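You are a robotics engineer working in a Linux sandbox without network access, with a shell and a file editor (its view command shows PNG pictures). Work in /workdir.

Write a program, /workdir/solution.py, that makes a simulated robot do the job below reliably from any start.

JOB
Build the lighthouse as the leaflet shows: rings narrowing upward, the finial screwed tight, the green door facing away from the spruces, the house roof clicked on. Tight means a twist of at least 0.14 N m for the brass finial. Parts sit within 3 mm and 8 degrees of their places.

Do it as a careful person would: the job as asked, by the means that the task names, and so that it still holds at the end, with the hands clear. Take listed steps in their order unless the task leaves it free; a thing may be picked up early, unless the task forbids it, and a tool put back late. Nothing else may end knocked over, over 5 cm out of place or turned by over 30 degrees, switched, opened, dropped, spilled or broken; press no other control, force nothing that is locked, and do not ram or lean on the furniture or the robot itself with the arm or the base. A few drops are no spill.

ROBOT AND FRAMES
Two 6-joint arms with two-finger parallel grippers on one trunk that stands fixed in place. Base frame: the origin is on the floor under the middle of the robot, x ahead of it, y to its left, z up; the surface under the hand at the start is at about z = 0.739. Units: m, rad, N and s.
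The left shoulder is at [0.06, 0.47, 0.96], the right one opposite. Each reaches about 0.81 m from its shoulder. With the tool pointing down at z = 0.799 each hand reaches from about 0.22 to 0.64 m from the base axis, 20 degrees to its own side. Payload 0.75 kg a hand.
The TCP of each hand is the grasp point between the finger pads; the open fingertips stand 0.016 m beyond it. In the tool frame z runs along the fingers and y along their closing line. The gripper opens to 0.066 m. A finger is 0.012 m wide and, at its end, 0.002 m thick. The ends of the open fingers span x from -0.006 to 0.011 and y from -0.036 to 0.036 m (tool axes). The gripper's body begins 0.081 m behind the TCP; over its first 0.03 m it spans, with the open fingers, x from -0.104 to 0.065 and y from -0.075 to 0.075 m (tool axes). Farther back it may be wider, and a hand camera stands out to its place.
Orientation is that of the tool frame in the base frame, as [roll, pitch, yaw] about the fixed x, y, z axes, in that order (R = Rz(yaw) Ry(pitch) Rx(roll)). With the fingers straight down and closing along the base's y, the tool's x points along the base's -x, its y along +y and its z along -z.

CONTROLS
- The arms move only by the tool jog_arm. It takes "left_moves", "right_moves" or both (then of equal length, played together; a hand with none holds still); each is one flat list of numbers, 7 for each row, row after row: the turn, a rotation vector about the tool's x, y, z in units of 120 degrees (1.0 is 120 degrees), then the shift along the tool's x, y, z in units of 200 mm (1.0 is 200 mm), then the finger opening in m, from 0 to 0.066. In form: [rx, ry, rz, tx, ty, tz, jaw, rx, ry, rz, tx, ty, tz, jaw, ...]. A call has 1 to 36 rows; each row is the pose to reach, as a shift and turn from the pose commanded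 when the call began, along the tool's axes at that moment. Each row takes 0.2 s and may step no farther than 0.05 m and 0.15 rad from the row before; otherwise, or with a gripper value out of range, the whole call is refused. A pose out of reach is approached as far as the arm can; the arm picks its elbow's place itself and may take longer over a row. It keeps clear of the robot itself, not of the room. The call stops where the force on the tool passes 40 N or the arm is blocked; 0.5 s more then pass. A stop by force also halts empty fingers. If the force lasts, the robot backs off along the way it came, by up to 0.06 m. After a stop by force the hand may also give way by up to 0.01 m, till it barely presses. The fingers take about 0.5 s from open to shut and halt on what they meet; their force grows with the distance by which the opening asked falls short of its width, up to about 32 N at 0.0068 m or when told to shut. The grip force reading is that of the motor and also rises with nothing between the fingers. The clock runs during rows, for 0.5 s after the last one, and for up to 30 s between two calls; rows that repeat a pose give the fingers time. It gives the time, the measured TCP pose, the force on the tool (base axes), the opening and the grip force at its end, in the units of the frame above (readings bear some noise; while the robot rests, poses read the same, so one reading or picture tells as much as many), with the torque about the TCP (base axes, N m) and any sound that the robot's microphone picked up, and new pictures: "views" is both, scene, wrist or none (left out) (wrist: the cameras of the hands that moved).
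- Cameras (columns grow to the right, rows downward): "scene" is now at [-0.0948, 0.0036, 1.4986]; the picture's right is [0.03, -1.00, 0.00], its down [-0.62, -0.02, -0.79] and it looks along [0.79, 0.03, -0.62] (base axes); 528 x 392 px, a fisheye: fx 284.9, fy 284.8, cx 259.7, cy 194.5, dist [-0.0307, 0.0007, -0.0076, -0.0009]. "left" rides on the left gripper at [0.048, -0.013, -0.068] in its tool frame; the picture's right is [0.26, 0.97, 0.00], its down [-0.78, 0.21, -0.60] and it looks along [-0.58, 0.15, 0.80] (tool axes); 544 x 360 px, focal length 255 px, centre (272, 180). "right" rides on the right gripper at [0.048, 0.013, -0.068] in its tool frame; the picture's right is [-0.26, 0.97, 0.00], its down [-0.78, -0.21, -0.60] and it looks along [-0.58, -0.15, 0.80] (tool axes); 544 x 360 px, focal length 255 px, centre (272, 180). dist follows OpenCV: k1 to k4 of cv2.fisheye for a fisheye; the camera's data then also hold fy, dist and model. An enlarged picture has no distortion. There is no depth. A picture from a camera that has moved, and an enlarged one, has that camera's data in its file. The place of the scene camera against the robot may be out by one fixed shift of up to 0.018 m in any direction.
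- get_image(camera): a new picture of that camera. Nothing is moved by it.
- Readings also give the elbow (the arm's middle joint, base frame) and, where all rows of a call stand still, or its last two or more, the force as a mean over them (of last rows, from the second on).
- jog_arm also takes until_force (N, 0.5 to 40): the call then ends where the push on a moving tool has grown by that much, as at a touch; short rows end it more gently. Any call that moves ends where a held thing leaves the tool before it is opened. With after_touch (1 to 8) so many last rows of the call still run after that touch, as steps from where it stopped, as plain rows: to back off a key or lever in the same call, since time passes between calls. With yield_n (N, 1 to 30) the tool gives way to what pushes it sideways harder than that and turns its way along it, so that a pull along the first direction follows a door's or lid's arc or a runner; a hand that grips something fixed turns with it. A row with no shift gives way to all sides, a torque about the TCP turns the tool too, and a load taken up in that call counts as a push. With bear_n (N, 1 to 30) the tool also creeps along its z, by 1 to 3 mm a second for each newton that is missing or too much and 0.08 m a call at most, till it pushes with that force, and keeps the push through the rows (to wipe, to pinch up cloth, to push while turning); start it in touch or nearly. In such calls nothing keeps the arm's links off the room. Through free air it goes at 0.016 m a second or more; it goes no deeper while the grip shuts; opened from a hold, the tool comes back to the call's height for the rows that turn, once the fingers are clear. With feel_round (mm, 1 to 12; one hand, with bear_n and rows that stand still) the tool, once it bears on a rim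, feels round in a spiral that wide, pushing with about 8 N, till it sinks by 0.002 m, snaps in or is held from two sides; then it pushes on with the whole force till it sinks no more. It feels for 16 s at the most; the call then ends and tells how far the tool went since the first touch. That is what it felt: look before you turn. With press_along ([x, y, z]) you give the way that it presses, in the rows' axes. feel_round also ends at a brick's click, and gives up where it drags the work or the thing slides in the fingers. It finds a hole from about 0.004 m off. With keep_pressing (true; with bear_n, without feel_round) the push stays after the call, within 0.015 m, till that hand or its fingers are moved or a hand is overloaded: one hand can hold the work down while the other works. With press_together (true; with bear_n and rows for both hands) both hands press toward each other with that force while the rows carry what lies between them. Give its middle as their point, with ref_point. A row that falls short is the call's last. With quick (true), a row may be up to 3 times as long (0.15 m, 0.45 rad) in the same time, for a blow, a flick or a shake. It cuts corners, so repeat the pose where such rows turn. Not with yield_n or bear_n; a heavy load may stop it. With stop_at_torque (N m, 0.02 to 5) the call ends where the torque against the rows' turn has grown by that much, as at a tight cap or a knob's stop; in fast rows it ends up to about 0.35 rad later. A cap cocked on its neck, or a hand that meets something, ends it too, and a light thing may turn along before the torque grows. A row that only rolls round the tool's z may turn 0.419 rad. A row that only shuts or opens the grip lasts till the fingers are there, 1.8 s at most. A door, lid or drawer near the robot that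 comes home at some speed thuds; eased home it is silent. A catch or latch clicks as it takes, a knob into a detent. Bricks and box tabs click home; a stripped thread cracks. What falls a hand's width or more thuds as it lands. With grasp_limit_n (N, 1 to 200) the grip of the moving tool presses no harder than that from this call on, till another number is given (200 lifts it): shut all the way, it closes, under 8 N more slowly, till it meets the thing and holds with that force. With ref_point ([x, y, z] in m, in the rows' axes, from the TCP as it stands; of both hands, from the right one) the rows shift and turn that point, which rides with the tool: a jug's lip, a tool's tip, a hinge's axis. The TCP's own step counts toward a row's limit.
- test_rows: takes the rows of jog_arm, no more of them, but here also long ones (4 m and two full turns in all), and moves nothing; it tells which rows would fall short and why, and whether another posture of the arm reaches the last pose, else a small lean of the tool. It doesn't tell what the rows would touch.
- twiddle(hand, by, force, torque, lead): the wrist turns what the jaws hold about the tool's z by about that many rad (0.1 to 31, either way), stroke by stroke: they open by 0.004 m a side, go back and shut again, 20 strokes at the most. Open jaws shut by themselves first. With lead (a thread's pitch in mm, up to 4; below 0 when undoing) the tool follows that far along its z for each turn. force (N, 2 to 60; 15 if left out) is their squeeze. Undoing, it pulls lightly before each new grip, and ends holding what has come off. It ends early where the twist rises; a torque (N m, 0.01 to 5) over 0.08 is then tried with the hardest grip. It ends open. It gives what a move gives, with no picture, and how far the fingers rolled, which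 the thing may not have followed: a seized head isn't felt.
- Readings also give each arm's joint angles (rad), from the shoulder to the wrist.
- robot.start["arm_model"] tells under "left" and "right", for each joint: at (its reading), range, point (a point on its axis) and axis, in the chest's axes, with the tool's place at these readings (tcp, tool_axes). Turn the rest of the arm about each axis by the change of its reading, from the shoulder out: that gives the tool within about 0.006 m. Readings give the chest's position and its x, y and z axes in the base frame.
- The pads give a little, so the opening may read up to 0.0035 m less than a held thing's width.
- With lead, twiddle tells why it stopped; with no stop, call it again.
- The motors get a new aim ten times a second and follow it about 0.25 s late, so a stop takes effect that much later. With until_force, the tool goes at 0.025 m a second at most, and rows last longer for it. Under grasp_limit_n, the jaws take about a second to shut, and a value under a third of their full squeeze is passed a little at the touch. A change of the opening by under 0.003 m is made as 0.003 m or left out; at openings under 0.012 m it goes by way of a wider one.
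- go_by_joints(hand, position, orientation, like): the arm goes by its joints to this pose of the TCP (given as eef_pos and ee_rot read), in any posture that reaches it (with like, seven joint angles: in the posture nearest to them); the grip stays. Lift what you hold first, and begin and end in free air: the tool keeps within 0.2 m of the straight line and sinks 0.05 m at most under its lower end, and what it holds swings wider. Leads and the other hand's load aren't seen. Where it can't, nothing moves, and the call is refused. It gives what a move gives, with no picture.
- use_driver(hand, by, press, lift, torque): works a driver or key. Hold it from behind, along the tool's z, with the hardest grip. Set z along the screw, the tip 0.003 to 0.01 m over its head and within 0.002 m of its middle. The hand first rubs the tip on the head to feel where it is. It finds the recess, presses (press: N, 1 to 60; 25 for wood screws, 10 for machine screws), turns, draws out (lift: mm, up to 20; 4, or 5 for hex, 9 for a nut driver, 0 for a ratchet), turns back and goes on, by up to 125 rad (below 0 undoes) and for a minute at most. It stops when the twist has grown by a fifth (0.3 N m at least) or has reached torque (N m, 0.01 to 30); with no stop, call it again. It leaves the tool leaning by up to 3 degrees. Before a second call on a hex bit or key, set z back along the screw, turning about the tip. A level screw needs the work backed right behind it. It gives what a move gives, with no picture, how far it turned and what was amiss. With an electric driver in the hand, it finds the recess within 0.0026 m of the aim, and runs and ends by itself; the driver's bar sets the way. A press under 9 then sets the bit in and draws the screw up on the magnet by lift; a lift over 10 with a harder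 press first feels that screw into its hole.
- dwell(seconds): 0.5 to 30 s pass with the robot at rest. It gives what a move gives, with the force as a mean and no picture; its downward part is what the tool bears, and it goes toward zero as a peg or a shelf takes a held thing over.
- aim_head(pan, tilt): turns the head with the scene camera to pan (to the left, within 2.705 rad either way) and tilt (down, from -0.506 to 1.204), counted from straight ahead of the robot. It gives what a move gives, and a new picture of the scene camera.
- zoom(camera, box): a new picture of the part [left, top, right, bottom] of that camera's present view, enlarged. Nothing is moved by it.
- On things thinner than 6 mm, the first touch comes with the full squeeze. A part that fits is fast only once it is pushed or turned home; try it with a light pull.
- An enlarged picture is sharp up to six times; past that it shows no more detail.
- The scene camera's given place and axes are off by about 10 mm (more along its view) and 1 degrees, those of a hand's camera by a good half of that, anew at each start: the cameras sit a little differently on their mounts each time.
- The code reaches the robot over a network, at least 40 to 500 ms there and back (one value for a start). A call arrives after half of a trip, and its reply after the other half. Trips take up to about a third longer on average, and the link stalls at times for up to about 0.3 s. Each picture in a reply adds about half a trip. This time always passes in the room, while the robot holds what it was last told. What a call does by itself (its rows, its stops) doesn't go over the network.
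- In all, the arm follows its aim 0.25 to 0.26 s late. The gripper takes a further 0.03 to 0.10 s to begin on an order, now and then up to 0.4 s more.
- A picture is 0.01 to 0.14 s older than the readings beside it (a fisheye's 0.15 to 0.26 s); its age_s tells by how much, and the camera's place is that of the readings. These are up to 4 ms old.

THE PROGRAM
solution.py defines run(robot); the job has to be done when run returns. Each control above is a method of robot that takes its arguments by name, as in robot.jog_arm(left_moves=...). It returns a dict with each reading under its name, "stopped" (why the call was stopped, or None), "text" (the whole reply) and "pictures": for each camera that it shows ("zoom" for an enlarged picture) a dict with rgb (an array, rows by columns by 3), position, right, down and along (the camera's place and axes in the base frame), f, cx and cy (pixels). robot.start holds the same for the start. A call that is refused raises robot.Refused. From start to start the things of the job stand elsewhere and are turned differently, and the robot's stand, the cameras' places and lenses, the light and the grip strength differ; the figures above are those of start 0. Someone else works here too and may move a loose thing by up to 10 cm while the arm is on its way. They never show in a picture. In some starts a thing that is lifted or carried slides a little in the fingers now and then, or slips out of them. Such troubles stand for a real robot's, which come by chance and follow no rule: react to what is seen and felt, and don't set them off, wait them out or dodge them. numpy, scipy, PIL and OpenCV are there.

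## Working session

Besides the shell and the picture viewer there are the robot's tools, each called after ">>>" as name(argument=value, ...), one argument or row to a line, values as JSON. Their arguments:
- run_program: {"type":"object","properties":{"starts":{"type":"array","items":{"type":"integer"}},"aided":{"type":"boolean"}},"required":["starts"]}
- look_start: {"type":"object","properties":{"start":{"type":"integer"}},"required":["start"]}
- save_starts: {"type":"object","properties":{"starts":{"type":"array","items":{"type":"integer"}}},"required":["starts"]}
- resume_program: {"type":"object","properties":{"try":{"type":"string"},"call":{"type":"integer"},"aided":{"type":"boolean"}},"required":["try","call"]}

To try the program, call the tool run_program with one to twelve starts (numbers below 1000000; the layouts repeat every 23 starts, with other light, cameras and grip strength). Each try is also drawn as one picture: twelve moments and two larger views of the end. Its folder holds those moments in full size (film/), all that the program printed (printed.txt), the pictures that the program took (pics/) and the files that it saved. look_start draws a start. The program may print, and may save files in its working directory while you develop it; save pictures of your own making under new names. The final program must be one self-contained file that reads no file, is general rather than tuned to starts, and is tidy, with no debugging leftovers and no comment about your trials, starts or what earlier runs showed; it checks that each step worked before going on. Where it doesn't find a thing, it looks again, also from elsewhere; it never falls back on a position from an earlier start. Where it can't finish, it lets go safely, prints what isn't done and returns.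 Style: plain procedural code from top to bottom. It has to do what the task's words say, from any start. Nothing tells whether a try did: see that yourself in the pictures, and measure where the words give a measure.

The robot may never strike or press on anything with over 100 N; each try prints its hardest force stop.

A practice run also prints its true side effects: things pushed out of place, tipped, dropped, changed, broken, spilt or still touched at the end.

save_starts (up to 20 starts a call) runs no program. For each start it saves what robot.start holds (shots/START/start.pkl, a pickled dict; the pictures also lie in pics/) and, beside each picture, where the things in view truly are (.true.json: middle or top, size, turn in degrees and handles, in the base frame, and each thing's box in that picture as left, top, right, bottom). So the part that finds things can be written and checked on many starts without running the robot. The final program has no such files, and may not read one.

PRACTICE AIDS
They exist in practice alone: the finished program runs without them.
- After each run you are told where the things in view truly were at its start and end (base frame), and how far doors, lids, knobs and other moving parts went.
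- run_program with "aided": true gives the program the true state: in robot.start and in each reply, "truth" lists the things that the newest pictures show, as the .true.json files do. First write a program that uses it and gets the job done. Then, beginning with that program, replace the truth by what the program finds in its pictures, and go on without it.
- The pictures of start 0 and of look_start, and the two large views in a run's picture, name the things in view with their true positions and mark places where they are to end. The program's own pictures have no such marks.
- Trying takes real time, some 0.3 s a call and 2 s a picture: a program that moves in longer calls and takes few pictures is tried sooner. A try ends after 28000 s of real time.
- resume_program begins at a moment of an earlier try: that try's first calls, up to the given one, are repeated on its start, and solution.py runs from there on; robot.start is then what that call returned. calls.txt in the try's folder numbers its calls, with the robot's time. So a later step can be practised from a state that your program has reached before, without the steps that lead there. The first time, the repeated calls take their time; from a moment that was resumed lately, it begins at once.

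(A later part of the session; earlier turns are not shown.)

```bash
cd /workdir && cat src/70_handle.py
```

```text
# ---------------------------------------------------------------- taking parts and putting them down


def locate(w, part):
    """Looks for a part that is not where it was, from the head and then from the hands."""
    watch_ledge(w)
    pic = scene_picture(w)
    review(w, pic)
    find_parts(w, pic, part)
    for arm in w.arms.values():
        for x, y in ((0.62, 0.08), (0.68, 0.25), (0.65, 0.45), (0.4, 0.45), (0.4, 0.15)):
            if part.T is None:
                options = view_poses(w, obstacles(w), arm, np.array([x, y * SIDE[arm.hand], w.table]), 0.27, 0.03)
                for q in sorted(options, key=lambda q: (links(arm.hand, q)[0] @ arm.mount)[2, 2])[:1]:
                    travel(w, arm, q)
                    find_parts(w, hand_picture(w, arm), part)
        park(w, arm)
    if part.T is None:
        raise Mishap('it is nowhere to be seen')


def inspect(w, arm, part):
    """Corrects the pose of a part by a picture from the hand; if that fails again where the head clearly sees it, the head is trusted."""
    found = refine(w, part, [*part.seen, hand_picture(w, arm)], part.T)
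    if found.support > 0.5 or found.sights[-1]['support'] > 0.3 and sits(part, found.T, part.T, 4 * MM, 10 * DEG):
        part.T = found.T
    elif not misses(part, part.T):
        part.missed.append(part.T)
        part.T = None
        raise Mishap('it is not where it was')


def opening(w, room, hand, T, least):
    """How far to open the fingers with the tool at T: wider than the least, as far as there is room."""
    q = joints_for(hand, way_in(T, 0)[:4])
    gaps = np.minimum(least + np.array([16, 12, 8, 4, 0]) * MM, WIDE)
    return max(gaps, key=lambda gap: min(clearance(w, room, hand, q, gap).min(), (gap - least) / 2 + 4 * MM))


def take(w, part):
    """Picks a part up in the way that suits its next station; returns the arm and that station."""
    for looks in range(3):
        chain = plan(w, part)[1]
        if not chain:
            part.missed.append(part.T)
            part.T = None
            raise Mishap('no grasp leads to its place')
        choice, start, stop = chain[0]
        hand, k, T = leg_of(part, start, choice)
        arm, before = w.arms[hand], joints_for(hand, shifted(T, -0.05 * T[:3, 2]))
        looked = looks == 2 or looks and np.abs(before - arm.q).max() < 0.3
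        park(w, w.arms[HANDS[hand == 'left']])
        arm.jaw = opening(w, obstacles(w, part), hand, T, part.openings[k]) if looked else WIDE
        travel(w, arm, before)
        if looked:
            break
        inspect(w, arm, part)
    reach_in(w, arm, T)
    part.T, part.seen, arm.release = None, [], part.openings[k]
    grip(w, arm, 0.0)
    if abs(arm.gap + 1.5 * MM - part.widths[k]) > 5 * MM:
        raise Mishap('the grasp missed')
    hold(arm, part, inv(part.grasps[k]))
    onward(w, arm, [0.015 * Z], 0.003)
    onward(w, arm, [(start.rise - 0.015) * Z], 0.008)
    return arm, stop


def reach_in(w, arm, T):
    """Moves the open fingers, ever more slowly, along their length to T."""
    for back, step in ((0.025, 0.008), (0.012, 0.005), (0.005, 0.003), (0, 0.003), (0, 0.003), (0, 0.003)):
        if norm((arm.tcp - T)[:3, 3]) > 2 * MM:
            move(w, arm, shifted(T, -back * T[:3, 2]), step)


def hold(arm, part, H):
    arm.held, arm.load = H, np.pad(apply(H, part.shell[::8]), ((0, 0), (0, 1)))


def let_go(w, arm, least):
    """Opens the fingers and draws them back."""
    relax(w, arm)
    arm.held, arm.load = None, NO_LOAD
    grip(w, arm, opening(w, obstacles(w), arm.hand, arm.tcp, least))
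    move(w, arm, shifted(arm.tcp, -0.05 * arm.tcp[:3, 2]), 0.005)


def look_in_hand(w, arm, part, pic):
    """Corrects how the hand holds a part, which may have slid or swung between the fingers."""
    def tried(H):
        sight = dict(pic=pic, mesh=part.mesh, others=others, place=lambda x: C @ pose(turn(x[3:]), x[:3]) @ H)
        x = fit([sight], [3 * MM, MM, 3 * MM, 0.03, 0.1, 0.03], (20, 12, 8, 5, 3))[0]
        score = (sight['hit'] - 0.3).sum() * sight['line']['spacing']
        return SimpleNamespace(score=score, support=sight['support'], H=arm.mount @ sight['place'](x), sights=[sight])

    C, others = inv(arm.mount), screens(w, pic, part, arm.tcp @ arm.held)
    found = tried(arm.held)
    if found.support < 0.75:
        swung = best_of(tried(arm.mount @ slide(pic, part.mesh, C @ pose(about(1, swing)) @ arm.held, 8 * MM, 8 * MM, others, 8)[1])
                        for swing in np.linspace(-0.75, 0.75, 7))
        found = swung if swung.score > 1.15 * found.score + 10 else found
    if found.support > 0.3:
        R = shortest_turn(arm.held[:3, 2], found.H[:3, 2]) @ arm.held[:3, :3] if part.round else found.H[:3, :3]
        hold(arm, part, pose(R, found.H[:3, 3]))
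    return found


def look_at_seat(w, arm, part, pic, seat):
    """The small shift and turn by which the place of seat seems to differ, to this hand in this posture, from where it is known to be."""
    def seeming(x):
        return nudged(pose(p=arm.tcp[:3, 3]), x) @ pose(p=-arm.tcp[:3, 3])

    C = inv(pic['camera'])
    marks = [(MAST, w.ledge)] * seat.on_rod + [(base.mesh, base.T) for base in [seat.base] if base and base.done]
    things = [(part.mesh, arm.tcp @ arm.held), *((other.mesh, other.T) for other in w.parts if other.done)]
    sights = [dict(pic=pic, mesh=mesh, others=[*pic['screens'], *((other, C @ U) for other, U in things if other is not mesh)],
                   place=lambda x, T=T, k=k: C @ seeming(x) @ level_nudge(T, x[3 + 3 * k:] * (k > 0)))
              for k, (mesh, T) in enumerate([*marks, (LEDGE, w.ledge)])]
    x = fit(sights, [1.5 * MM] * 3 + [0.008] * 3 + [0.7 * MM, 0.7 * MM, 0.005] * len(marks), (14, 8, 5, 3))[0]
    if np.concatenate([[1] * 10, *(s['hit'] for s in sights)]).mean() < 0.3:
        raise Mishap('the ledge is not where it was')
    return SimpleNamespace(change=seeming(x), sights=sights)


def find_stop(w, arm, part, stop):
    """The station, as planned if it can be, and the turn there that suit the way in which the part is really held."""
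    def stations():
        if stop:
            yield station(w, held, stop.T, stop.rise, seat=stop.seat)
            yield from goals_for(w, held)
        for held.faces in (part.faces, [arm.held[2, :3], -(arm.tcp @ arm.held)[2, :3]]):
            yield from sorted(rests_for(w, held), key=lambda rest: rest.costs[choice].min() + 9 * bool(rest.seat))

    held = SimpleNamespace(**{**vars(part), 'grasps': inv(arm.held)[None], 'openings': [arm.release]})
    room, choice = obstacles(w), HANDS.index(arm.hand)
    for option in stations():
        check(w, room, held, option, choice)
        if np.isfinite(option.costs[choice].min()):
            return option, part.turns[option.costs[choice].argmin()]
    raise Mishap('it cannot be put down as it is held')


def give_of(arm):
    """How far (m) the tool gives way to each newton from below."""
    return jacobian(arm.hand, arm.q)[:, 2] ** 2 @ GIVE


def lower(w, arm, floor, push, stride=2.0):
    """Lowers the tool, by about stride newtons at a time, until it is at the level floor or pushes that hard."""
    for _ in range(20):
        held_back = arm.tcp[2, 3] - links(arm.hand, arm.aim)[0][2, 3] - 1.5 * MM
        if arm.tcp[2, 3] < floor or max(arm.force[2] - arm.friction, 0.6 * held_back / give_of(arm)) > push or w.clicked:
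            break
        onward(w, arm, [-np.clip(stride * give_of(arm), 1.5 * MM, 2 * stride * MM) * Z])
    return arm.tcp[2, 3] < floor


def approach(w, arm, T, heights):
    """Comes down to just above T with all joints running one way, and notes the force that friction alone shows."""
    for height in heights:
        move(w, arm, shifted(T, height * MM * Z), 0.003)
    arm.friction = min(arm.force[2], 1.5 + 3 * MM / give_of(arm))


def enter(w, arm, part, T, tries):
    """Seeks the socket whose rim the held part would touch with the tool at T; tells whether the part has sunk in.

    Each try comes down a little farther in or out and, if it meets the rim, sweeps from side to side.
    """
    outward, sideways = about(2, arm.q[0]).T[:2] * MM
    floor = T[2, 3] - max(3.2 * MM, (part.socket - 6.5 * MM) * (not part.on_rod))
    for k, offset in enumerate(tries):
        approach(w, arm, shifted(T, offset * outward + np.sin(2 * k) * sideways), (6, 2.5) if k else (12, 6, 2.5))
        if not lower(w, arm, floor + (k == 0) * 1.5 * MM, 1.5):
            onward(w, arm, np.outer([6, -12, 9, -3], sideways), 1.5 * MM)
        if lower(w, arm, floor, 3) or part.name == 'finial' and is_caught(w, arm):
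            return True
        move(w, arm, shifted(T, 0.012 * Z))
    return False


def is_caught(w, arm):
    """Whether the held part, with the push taken off, stays put when the hand tugs it to either side."""
    sideways, places = about(2, arm.q[0])[:, 1], []
    relax(w, arm)
    for shift in (5, -10, 5):
        onward(w, arm, [shift * MM * sideways], 0.003)
        places.append(arm.tcp[:3, 3] @ sideways)
    return np.ptp(places) < 4 * MM


def put(w, arm, part, stop):
    """Brings the held part to a station, or to any rest, and sets it down or into its socket."""
    w.clicked = False
    stop, spin = find_stop(w, arm, part, stop)
    travel(w, arm, withdrawn(arm.hand, joints_for(arm.hand, shifted(stop.T @ spin @ inv(arm.held), stop.rise * Z)), 0.04, 0.03))
    for tries in ((0, 0.8, -0.8), (0, 1.5, -1.5, 0.5), (-0.5, 2.3, -2.3, 1, -1, 3.2, -3.2), (0, 1, -1)):
        pic = hand_picture(w, arm)
        look_in_hand(w, arm, part, pic)
        if stop.seat:
            look_at_seat(w, arm, part, pic, stop.seat)
        stop, spin = find_stop(w, arm, part, stop)
        travel(w, arm, joints_for(arm.hand, shifted(stop.T @ spin @ inv(arm.held), stop.rise * Z)))
        if insert(w, arm, part, stop, spin, tries) if stop.seat else set_down(w, arm, stop.T @ spin @ inv(arm.held)):
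            break
        onward(w, arm, [(stop.T[2, 3] + stop.rise - (arm.tcp @ arm.held)[2, 3]) * Z], 0.004)
    else:
        raise Mishap('it does not go in')
    let_go(w, arm, arm.release)
    part.T = (goal_of(w, stop.seat) if stop.seat else stop.T) @ spin
    return stop


def set_down(w, arm, T):
    approach(w, arm, T, (12, 4))
    lower(w, arm, T[2, 3] - MM, 1.5)
    return True


def insert(w, arm, part, stop, spin, tries):
    """Puts the held part into its socket or on the rod; tells whether it is in."""
    pic = hand_picture(w, arm)
    look_in_hand(w, arm, part, pic)
    goal = look_at_seat(w, arm, part, pic, stop.seat).change @ goal_of(w, stop.seat) @ spin
    home, rim = (goal @ pose(p=height * Z) @ inv(arm.held) for height in (0, part.socket))
    if not enter(w, arm, part, rim, tries):
        return False
    if part.name == 'finial':
        lower(w, arm, rim[2, 3] - 7 * MM, 2)
        return True
    if part.on_rod:
        if not lower(w, arm, rim[2, 3] - 8 * MM, 5):
            return False
        grip(w, arm, 0.0, 8)
        way = goal[:3, 2] * ((home + stop.T - goal_of(w, part) - links(arm.hand, arm.aim)[0])[2, 3] + 2 * MM)
        onward(w, arm, [way], 0.006)
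        return True
    if part.name == 'roof':
        lower(w, arm, home[2, 3] - 7 * MM, 29, 4)
        part.fast = w.clicked
        return part.fast
    lower(w, arm, home[2, 3] - 4 * MM, 5, 4)
    look_in_hand(w, arm, part, hand_picture(w, arm))
    return sits(part, arm.tcp @ arm.held, goal, 7 * MM, 12 * DEG)


def sits(part, T, goal, within, askew):
    """Whether a part at T is at goal, within a distance and an angle."""
    off = inv(goal) @ T
    angle = angle_between(off[:3, 2], Z) if part.round else min(norm(turn_vector(off @ spin)) for spin in part.turns)
    return norm(apply(off, part.middle) - part.middle) < within and angle < askew


def is_home(w, part, T):
    """Whether a part that is seen at T is in its place; those in shallow pockets are judged more strictly."""
    return part.fast and sits(part, T, goal_of(w, part), *((3 * MM, 4 * DEG) if part.boxy else (4.5 * MM, 10 * DEG)))


def confirm(w, arm, part):
    """Checks with two cameras that a part sits in its place."""
    close = hand_picture(w, arm)
    park(w, arm)
    watch_ledge(w)
    pics = [close, scene_picture(w, apply(part.T, part.middle))]
    expected, *rivals = (fit_part(w, part, pics, T, 0.06, 5 * MM, aside=0.2 * MM + 0.003 * part.seat[2])
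                         for T in [part.T, *lookalikes(part, part.T)])
    found = likeliest(expected, rivals)
    shown = max(s['support'] for s in found.sights) > 0.55
    part.done = shown and is_home(w, part, found.T)
    part.T = found.T if part.done or shown and found is not expected else None
    return found
```

```bash
cd /workdir && cat src/89_world.py src/75_screw.py
```

```text
# ---------------------------------------------------------------- the job


def new_world(robot):
    w = SimpleNamespace(robot=robot, arms={hand: new_arm(hand, robot.start) for hand in HANDS}, table=0.739, furniture=None, parts=[],
                        clicked=False, lens=robot.start['pictures']['scene'])
    note(w, robot.start)
    return w


def recover(w, part):
    """Gently sets down or lets go of what a hand still holds, and takes both arms out of the way."""
    part.fast |= w.clicked and part.name == 'roof'
    for arm in w.arms.values():
        arm.pace = PACE / 3
        for attempt in range(4):
            try:
                note(w, w.robot.dwell(seconds=0.5))
                if arm.held is not None and arm.gap > 4 * MM and attempt < 2 and not is_threaded(w, part, arm.tcp @ arm.held):
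                    put(w, arm, part, None)
                elif arm.jaw == 0:
                    let_go(w, arm, arm.release)
                park(w, arm)
                break
            except (Mishap, w.robot.Refused) as trouble:
                print(f'{arm.hand} arm: {trouble}')
        arm.pace = PACE
    watch_ledge(w)


def mount(w, part):
    """Works at a part until it sits in its place."""
    for _ in range(9):
        try:
            fetch_ledge(w)
            if part.T is None:
                locate(w, part)
            if part.seen and is_home(w, part, part.T):
                part.done = True
            elif part.name == 'finial' and sits(part, part.T, goal_of(w, part), 0.015, 15 * DEG):
                confirm(w, tighten(w, part), part)
            else:
                arm, stop = take(w, part)
                if put(w, arm, part, stop).seat is part and part.name != 'finial':
                    confirm(w, arm, part)
        except (Mishap, w.robot.Refused) as trouble:
            print(f'{part.name}: {trouble}')
            recover(w, part)
        if part.done:
            break


def build(w):
    """Mounts the parts that are not yet in place, in their order, and then looks the model over."""
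    for part in w.parts:
        if not part.done and (part.base is None or part.base.done):
            mount(w, part)
    watch_ledge(w)
    review(w, scene_picture(w))


def run(robot):
    w = new_world(robot)
    for _ in range(3):
        try:
            if not w.parts:
                get_bearings(w)
            if not all(part.done for part in w.parts):
                build(w)
        except (Mishap, robot.Refused) as trouble:
            print(trouble)
    left = [part.name for part in w.parts if not part.done] if w.parts else ['all parts']
    print('Not in place or not fast: ' + ', '.join(left) if left else 'The lighthouse is built.')


# ---------------------------------------------------------------- screwing the finial tight

TIGHT = 0.24  # N m, as the wrist reads it together with its own friction


def stroke_for(w, part):
    """The arm, the tool's first pose and the angle of the best stroke round the finial's place: long, with the fingers leaning little."""
    room, best = obstacles(w, part), (0,)
    for arm, lean in itertools.product(w.arms.values(), np.arange(0, 61, 7.5) * DEG):
        T = tool(goal_of(w, part)[:3, 3] + 7 * MM * Z, np.arange(0, 360, 15) * DEG, lean) @ pose(p=np.array([-3.5, 0, -13]) * MM)
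        q = joints_for(arm.hand, shifted(T, 0.008 * Z))
        good = (leeway(q) > 0.1) & (clearance(w, room, arm.hand, q, 0.036) > 4 * MM)
        linked = good & np.roll(good, 1) & (np.abs(q - np.roll(q, 1, 0)).max(1) < 0.9)
        steps = np.cumprod([np.roll(linked, k) for k in range(20)], 0).sum(0)
        worth = steps.max() * np.exp(-lean) * (1 + 0.01 * q[0, 2])
        if worth > best[0]:
            best = worth, arm, T[steps.argmax()], steps.max() * 15 * DEG
    if best[0] == 0:
        raise Mishap('no hand can turn it')
    return best[1:]


def swing(w, arm, axis, angle, sink, step, **options):
    """Turns the tool clockwise about the upright line through a point while it sinks."""
    share = np.linspace(0, 1, 25)
    poses = pose(about(2, -angle * share), axis - np.outer(share ** 0.5, sink * Z)) @ shifted(links(arm.hand, arm.aim)[0], -axis)
    drive(w, arm, joints_for(arm.hand, poses), step, **options)


def straddle(w, arm, part, T):
    """Brings the open fingers round the finial as the hand sees it; T, their pose with the finial in its place, is returned corrected."""
    found = fit_part(w, part, [hand_picture(w, arm)], part.T, 1e-4, 4 * MM, (20, 12, 8, 5, 3))
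    if found.support < 0.4:
        part.T = None
        raise Mishap('it is not on the stud')
    part.T = found.T
    T = shifted(T, (part.T - goal_of(w, part))[:3, 3])
    for _ in range(4):
        if norm((arm.tcp - T)[:3, 3] * [1, 1, 0.6]) > 1.2 * MM:
            move(w, arm, T)
    return T


def end_stroke(w, arm, part, T):
    """Lets go of the finial and turns the tool back to the heading of T."""
    change = T @ inv(arm.tcp)
    relax(w, arm)
    grip(w, arm, arm.release)
    swing(w, arm, part.T[:3, 3], 0.3 - (np.arctan2(change[1, 0], change[0, 0]) + 0.3) % (2 * np.pi), 0, 0.045)


def run_down(w, arm, part, T, angle):
    """One stroke with a grip that slips before the thread is harmed; tells whether the finial has met its seat."""
    T, seated = straddle(w, arm, part, T), False
    grip(w, arm, 0.0, 20)
    arm.aim = arm.q
    try:
        swing(w, arm, part.T[:3, 3], angle, MM, 0.04, stop_at_torque=0.07)
    except Mishap as stop:
        seated = 'torque' in str(stop)
        if not seated:
            raise
    end_stroke(w, arm, part, T)
    return seated


def nip_up(w, arm, part, T, angle):
    """Turns the seated finial on in small steps with the full grip; tells whether it has taken the twist that makes it tight."""
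    T, tight = straddle(w, arm, part, T), False
    grip(w, arm, 0.0)
    arm.aim = arm.q
    for _ in range(min(int(angle / (5 * DEG)), 12)):
        if not tight:
            swing(w, arm, part.T[:3, 3], 5 * DEG, 0.15 * MM, 0.009)
            tight = arm.torque @ arm.tcp[:3, 2] / arm.tcp[2, 2] > TIGHT
    end_stroke(w, arm, part, T)
    return tight


def tighten(w, part):
    """Screws the finial down, stroke by stroke; returns the arm."""
    arm, T, angle = stroke_for(w, part)
    park(w, w.arms[HANDS[arm.hand == 'left']])
    arm.jaw = arm.release = 0.036
    travel(w, arm, np.clip(joints_for(arm.hand, shifted(T, 0.008 * Z - 0.025 * T[:3, 2])), LOWEST, HIGHEST))
    part.fast = False
    for _ in range(int(12 * 2 * np.pi / angle)):
        if not part.fast:
            part.fast = run_down(w, arm, part, T, angle) and nip_up(w, arm, part, T, angle)
    let_go(w, arm, arm.release)
    part.T = goal_of(w, part)
    return arm
```

```bash
cd /workdir && cat src/45_motion.py src/60_plan.py
```

```text
# ---------------------------------------------------------------- moving the soft arms

PLAY = np.array([3, 17, 7.5, 3, 3, 3.5]) * 1e-3  # rad by which friction holds each joint back
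GIVE = np.array([0, 3.1, 1.5, 6, 8, 0]) * 1e-3  # rad by which each joint sinks under 1 N m of the arm's weight
# Spreads of what the readings do not show: the joints' zeros, their bending under load, the base's height and tilt.
FLAWS = np.array([8, 10, 10, 30, 30, 50, 1.5, 2, 3, 3, 2, 8, 8]) * 1e-3
PACE = 0.036  # m for each row through free air


class Mishap(Exception):
    """A step has not gone as planned."""


def read_pose(reply, hand):
    roll, pitch, yaw = reply[hand + '_ee_rot']
    return pose(about(2, yaw) @ about(1, pitch) @ about(0, roll), reply[hand + '_eef_pos'])


def new_arm(hand, start):
    angles = joints_for(hand, read_pose(start, hand))
    picture = prepare(start['pictures'][hand])
    return SimpleNamespace(hand=hand, command=links(hand, angles - GIVE * weight_torque(hand, angles))[0], jaw=WIDE,
                           flaws=0 * FLAWS, play=0.8 * PLAY, way=np.zeros(6), gain=np.ones(3),
                           load=NO_LOAD, held=None, pace=PACE, mount=inv(read_pose(start, hand)) @ picture['given'])


def true_pose(hand, angles, flaws):
    T = links(hand, angles + flaws[:6] + np.pad(flaws[6:10], 1) * weight_torque(hand, angles))[0]
    return pose(turn([*flaws[11:13], 0]), SHOULDER[hand] + flaws[10] * Z) @ shifted(T, -SHOULDER[hand])


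def true_angles(arm, angles):
    """The joint angles at which a flawless arm would have its tool where this one has it at these readings."""
    return joints_for(arm.hand, true_pose(arm.hand, angles, arm.flaws))


def read_angles(arm, q):
    """The readings at which the tool is where a flawless arm has it at q."""
    base = pose(turn([*arm.flaws[11:13], 0]), SHOULDER[arm.hand] + arm.flaws[10] * Z)
    angles = joints_for(arm.hand, shifted(inv(base) @ links(arm.hand, q)[0], SHOULDER[arm.hand])) - arm.flaws[:6]
    return angles - np.pad(arm.flaws[6:10], 1) * weight_torque(arm.hand, angles)


def note(w, reply):
    """Takes the arms' state from a reply."""
    for hand, arm in w.arms.items():
        arm.angles = joints_for(hand, read_pose(reply, hand))
        arm.q = true_angles(arm, arm.angles)
        arm.tcp, arm.gap = links(hand, arm.q)[0], reply[hand + '_finger_gap']
        arm.force = np.array(reply.get(hand + '_mean force', reply[hand + '_contact_force']))
        arm.torque = np.array(reply[hand + '_torque'])
    w.reply, w.clicked = reply, w.clicked or 'snap' in reply['text']
    return reply


def send(w, arm, commands, **options):
    """Plays commanded joint angles as rows of jog_arm."""
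    knots = [joints_for(arm.hand, arm.command), *np.clip(commands, LOWEST - 0.12, HIGHEST + [0.1, 0.015, 0.1, 0.1, 0.08, 0.1])]
    poses = links(arm.hand, np.concatenate([spaced(arm.hand, pair, 0.047)[1:] for pair in zip(knots, knots[1:])]))[0]
    for k in range(0, len(poses), 36):
        rows = [[*turn_vector(T) / (120 * DEG), *T[:3, 3] / 0.2, arm.jaw] for T in inv(arm.command) @ poses[k:k + 36]]
        reply = note(w, w.robot.jog_arm(**{arm.hand + '_moves': np.ravel(rows).tolist()}, **options))
        arm.command = poses[k:k + 36][-1]
        if reply['stopped'] or 'out of reach' in reply['text']:
            arm.command, arm.aim = read_pose(reply, arm.hand), arm.q
            raise Mishap(reply['stopped'] or 'a pose was out of reach')


def lag(arm, angles, way):
    """How far the joints read from their commands; way tells, from -1 to 1, how each is pulled against its friction."""
    return GIVE * weight_torque(arm.hand, angles) - arm.play * way


def drive(w, arm, knots, step, **options):
    """Moves through true joint angles, leading each joint by its lag; returns the readings to be expected."""
    path = read_angles(arm, spaced(arm.hand, knots, step, ease=step > 0.01))
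    ways = [arm.way]
    for change in np.diff(path, axis=0):
        ways.append(np.clip(ways[-1] + change / 0.0015, -1, 1))
    arm.way, arm.aim = ways[-1], knots[-1]
    commands = (path - lag(arm, path, np.array(ways)))[1:]
    send(w, arm, [*commands, commands[-1]], **options)
    return path[-1]


def follow(w, arm, knots, step):
    """Moves through free air and learns from where the joints come to rest how the command has drifted."""
    expected = drive(w, arm, [arm.q, *knots], step)
    miss = np.clip(arm.angles - expected, -0.1, 0.1) * (np.abs(arm.way) > 0.9)
    arm.command = nudged(arm.command, 0.6 * difference(*links(arm.hand, np.array([expected + miss, expected]))[0]))
    arm.play = np.clip(arm.play - 0.2 * np.clip(miss, -0.01, 0.01) * arm.way, 0.2 * PLAY, 2 * PLAY)


def line(hand, q, T):
    """Joint angles along the straight way of the tool from q to T."""
    start = links(hand, q)[0]
    return joints_for(hand, np.array([nudged(start, t * difference(T, start)) for t in np.linspace(0, 1, 9)[1:]]))


def move(w, arm, T, step=0.004):
    follow(w, arm, line(arm.hand, arm.q, T), step)


def onward(w, arm, shifts, step=0.002):
    """Moves on from the last aim by one shift after another, wherever the tool is held back."""
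    knots = [arm.aim]
    for shift in shifts:
        knots += list(line(arm.hand, knots[-1], shifted(links(arm.hand, knots[-1])[0], shift)))
    drive(w, arm, knots, step)


def relax(w, arm):
    """Takes the push off the joints, so that friction holds them where they are."""
    arm.way = np.zeros(6)
    drive(w, arm, [arm.q, arm.q], MM)


def travel(w, arm, goal, room=None):
    follow(w, arm, route(w, room or obstacles(w), arm, goal), arm.pace)


def grip(w, arm, jaw, force=200):
    arm.jaw = jaw
    send(w, arm, [joints_for(arm.hand, arm.command)] * 2, grasp_limit_n=force)


def park(w, arm):
    """Takes an arm out of the way, where it is also told its pose afresh."""
    goal = joints_for(arm.hand, tool([0.25, 0.68 * SIDE[arm.hand], 1.0], 40 * DEG * SIDE[arm.hand]))
    if np.abs(goal - arm.q).max() > 0.2:
        follow(w, arm, [goal] if w.furniture is None else route(w, obstacles(w), arm, goal), arm.pace)
        arm.command = links(arm.hand, goal)[0]
        note(w, w.robot.go_by_joints(hand=arm.hand, position=arm.command[:3, 3].tolist(), like=list(w.reply[arm.hand + '_joint angles']),
                                     orientation=Rotation.from_matrix(arm.command[:3, :3]).as_euler('xyz').tolist()))


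# ---------------------------------------------------------------- choosing grasps

HOVER = 0.018


def grasps_of(grips, size):
    """Poses of the tool in a part's frame, the width that each holds, and a cost for holding less firmly."""
    poses, widths, costs = [], [], []
    for (axis, width, height, reluctance), side, pitch, (depth, higher) in itertools.product(
            grips, (1, -1), np.arange(-150, 180, 7.5), ((5, 0), (11, 0), (11, 2.5), (11, 5), (11, 8), (13, 0))):
        up = X if axis[2] else Z
        R = np.column_stack([np.cross(side * axis, -up), side * axis, -up]) @ about(1, pitch * DEG)
        poses.append(pose(R, (height * size * Z + higher * up - R @ [3.3, 0, depth]) * MM))
        widths.append(width * size * MM)
        costs.append(reluctance + 0.12 * higher + 0.004 * depth ** 2 + 0.5 * (pitch / 90) ** 2 + 0.06 * max(0, width * size - 48))
    return np.array(poses), np.array(widths), np.array(costs)


def goal_of(w, part):
    """A part's place: on the ledge, or on the house as this really stands."""
    if part.base and part.base.done and not part.on_rod:
        T = part.base.T
        return pose(shortest_turn(T[:3, 2], Z) @ T[:3, :3], apply(T, part.seat - part.base.seat))
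    return scaled(w.ledge, 1 / w.size) @ pose(p=part.seat)


def entry(w, part):
    """How far above its place a part comes clear of its socket or the rod."""
    return ROD_TOP * MM * w.size - part.seat[2] if part.on_rod else part.socket


def is_threaded(w, part, T):
    """Whether a part at T may be on the rod or in its socket."""
    off = (T - goal_of(w, part))[:3, 3]
    return norm(off[:2]) < part.radius and off[2] < entry(w, part)


def way_in(T, rise):
    """Tool poses at a grasp T, backed off from it along the fingers, and raised over it."""
    backed = [shifted(T, -back * T[..., :3, 2]) for back in (0, 0.012, 0.028, 0.05)]
    return np.stack(backed + [shifted(T, share * rise * Z) for share in (0.2, 0.45, 0.7, 1)], -3)


def station(w, part, T, rise=0.04, toll=0.0, seat=None):
    """A pose of a part, with a first estimate of what each hand, grasp and turn of it costs there."""
    tools = T @ part.turns @ part.grasps[:, None]
    corners = np.array([(x, y, z) for x, half, z in ((-112, 25, -97), (65, 4, -62), (0, 75, -72)) for y in (-half, half)]) * MM
    clear = (tools[..., 2, :3] @ corners.T).min(-1) + tools[..., 2, 3] > w.table + 5 * MM
    costs = np.full((2, *clear.shape), np.inf)
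    for cost, hand in zip(costs, HANDS):
        q = joints_for(hand, way_in(tools[clear], rise)[:, [0, 3, 5, 7]])
        spare = leeway(q).min(1)
        strain = 6 * np.maximum(0.4 - spare, 0) ** 2 + 0.08 * (q[:, 0, 3] ** 2 + 0.3 * q[:, 0, 5] ** 2)
        cost[clear] = np.where(spare > 0, toll + strain + 0.5 * (1 + tools[clear][:, 2, 2]), np.inf)
    return SimpleNamespace(T=T, rise=rise, seat=seat, costs=costs.reshape(-1, len(part.turns)), checked=set())


def leg_of(part, stop, choice):
    """The hand, the grasp's number and the tool's pose for the cheapest turn of a choice."""
    hand, k = divmod(choice, len(part.grasps))
    return HANDS[hand], k, stop.T @ part.turns[stop.costs[choice].argmin()] @ part.grasps[k]


def check(w, room, part, stop, choice):
    """Adds to the costs of a choice at a station for coming close to things; tells whether it was checked before."""
    known = True
    while (choice, (spin := stop.costs[choice].argmin())) not in stop.checked and np.isfinite(stop.costs[choice, spin]):
        hand, k, T = leg_of(part, stop, choice)
        q = joints_for(hand, way_in(T, stop.rise))
        free = clearance(w, room, hand, q[:1], part.openings[k], enough=0.008)[0]
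        if free > 0.5 * MM:
            free = clearance(w, room, hand, q, part.openings[k], enough=0.008).min()
        stop.costs[choice, spin] += 1.5 * MM / free - 0.15 if free > 0.5 * MM and leeway(q).min() > 0 else np.inf
        stop.checked.add((choice, spin))
        known = False
    return known


def cheapest_chain(w, room, part, start, rests, goals):
    """The cheapest series of legs (choice, from, to) that brings a part from start to a goal by way of up to two rests."""
    stops = [start, *rests, *goals]
    table = np.array([stop.costs.min(1) for stop in stops])
    while True:
        reached, trail, best = np.where(np.arange(len(stops)) == 0, 0, np.inf), [], (np.inf,)
        for legs in range(1, 4 if rests else 2):
            taking = reached[:, None] + table
            putting = taking.min(0) + np.tile(part.costs, 2) + table
            reached = putting.min(1)
            trail.append((taking.argmin(0), putting.argmin(1)))
            end = len(stops) - len(goals) + reached[-len(goals):].argmin()
            best = min(best, (reached[end], legs, end))
            reached[-len(goals):] = np.inf
        if np.isinf(best[0]):
            return np.inf, []
        chain, end = [], best[2]
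        for sources, choices in trail[:best[1]][::-1]:
            chain.insert(0, (choices[end], sources[choices[end]], end))
            end = chain[0][1]
        ends = [(choice, k) for choice, *pair in chain for k in pair]
        if all([check(w, room, part, stops[k], choice) for choice, k in ends]):
            return best[0], [(choice, stops[a], stops[b]) for choice, a, b in chain]
        for choice, k in ends:
            table[k, choice] = stops[k].costs[choice].min()


def free_spots(w, part):
    """Points on the table and near the edges of the mats where a part can be set down with room round it."""
    grid = np.stack(np.meshgrid(np.arange(0.29, 0.6, 0.01), np.arange(-0.5, 0.5, 0.01), w.table), -1).reshape(-1, 3)
    things = [apply(other.T, other.shell) for other in w.parts if other is not part and other.T is not None]
    room = cKDTree(np.concatenate([w.leaflet, *things])[:, :2]).query(grid[:, :2])[0]
    for k, (T, rim, top) in enumerate(slabs(w)):
        beyond = outside(rim, apply(inv(T), grid))
        on_mat = (beyond < -0.6 * part.radius - 0.012) & (k > 0)
        room = np.where(on_mat, room, np.minimum(room, beyond))
        grid[on_mat, 2] += top * w.size
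    crowding = 4 * np.maximum(part.radius + 0.045 - room, 0) + (room < part.radius + 0.012)
    wishes = [(0.33, 0), (0.36, 0.25), (0.36, -0.25), *(apply(T, -0.1 * X)[:2] for T in w.mats)]
    return grid[np.unique([np.argmin(norm(grid[:, :2] - wish, axis=1) + crowding) for wish in wishes])]


def rests_for(w, part):
    """Stations at which a part can be set down and taken anew; a peg may stand in another's hole meanwhile."""
    rests = [station(w, part, goal_of(w, other), toll=2, seat=other) for other in w.parts
             if other is not part and not other.done and other.seat[2] == part.seat[2] and part.round and not part.on_rod]
    for spot, face in itertools.product(free_spots(w, part), part.faces):
        rolls = part.round and abs(face[2]) < 0.9
        for heading in np.arange(0, 360, 30 if rolls or not part.round else 360) * DEG:
            R = about(2, heading) @ shortest_turn(face, -Z)
            T = pose(R, spot - R @ part.middle + Z * ((part.shell - part.middle) @ face).max())
            rests.append(station(w, part, T, toll=1 + 0.5 * rolls))
    return rests


def goals_for(w, part):
    """Stations at a part's place; a part on the rod may be let go above it if the hand has no room."""
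    return [station(w, part, shifted(goal_of(w, part), up * Z), entry(w, part) + HOVER - up, 50 * up, part)
            for up in (0, 0.01, 0.025, 0.045, 0.07, 0.1) if up == 0 or up < part.socket - 0.01]


def plan(w, part):
    """The cost and the legs of the best way to bring a part to its place; from near there, it is first lifted clear."""
    rise = max(0.04, is_threaded(w, part, part.T) * (entry(w, part) + HOVER - (part.T - goal_of(w, part))[2, 3]))
    room, start, goals = obstacles(w, part), station(w, part, part.T, rise), goals_for(w, part)
    cost, chain = cheapest_chain(w, room, part, start, [], goals)
    if cost > 6:
        cost, chain = cheapest_chain(w, room, part, start, rests_for(w, part), goals)
    return cost, chain


def hardest_first(w, group):
    """Parts whose order is free, sorted by what each would cost if it came last."""
    costs = []
    for part in group:
        later = SimpleNamespace(**vars(w))
        later.parts = [SimpleNamespace(**{**vars(other), 'T': goal_of(w, other), 'done': True})
                       if other is not part and k < len(group) else other for k, other in enumerate(w.parts)]
        cost = 0 if part.T is None else plan(later, part)[0]
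        costs.append(min(cost, 50) + 10 * norm(goal_of(w, part)[:3, 3] - SHOULDER['right']))
    return [group[k] for k in np.argsort(costs)[::-1]]
```

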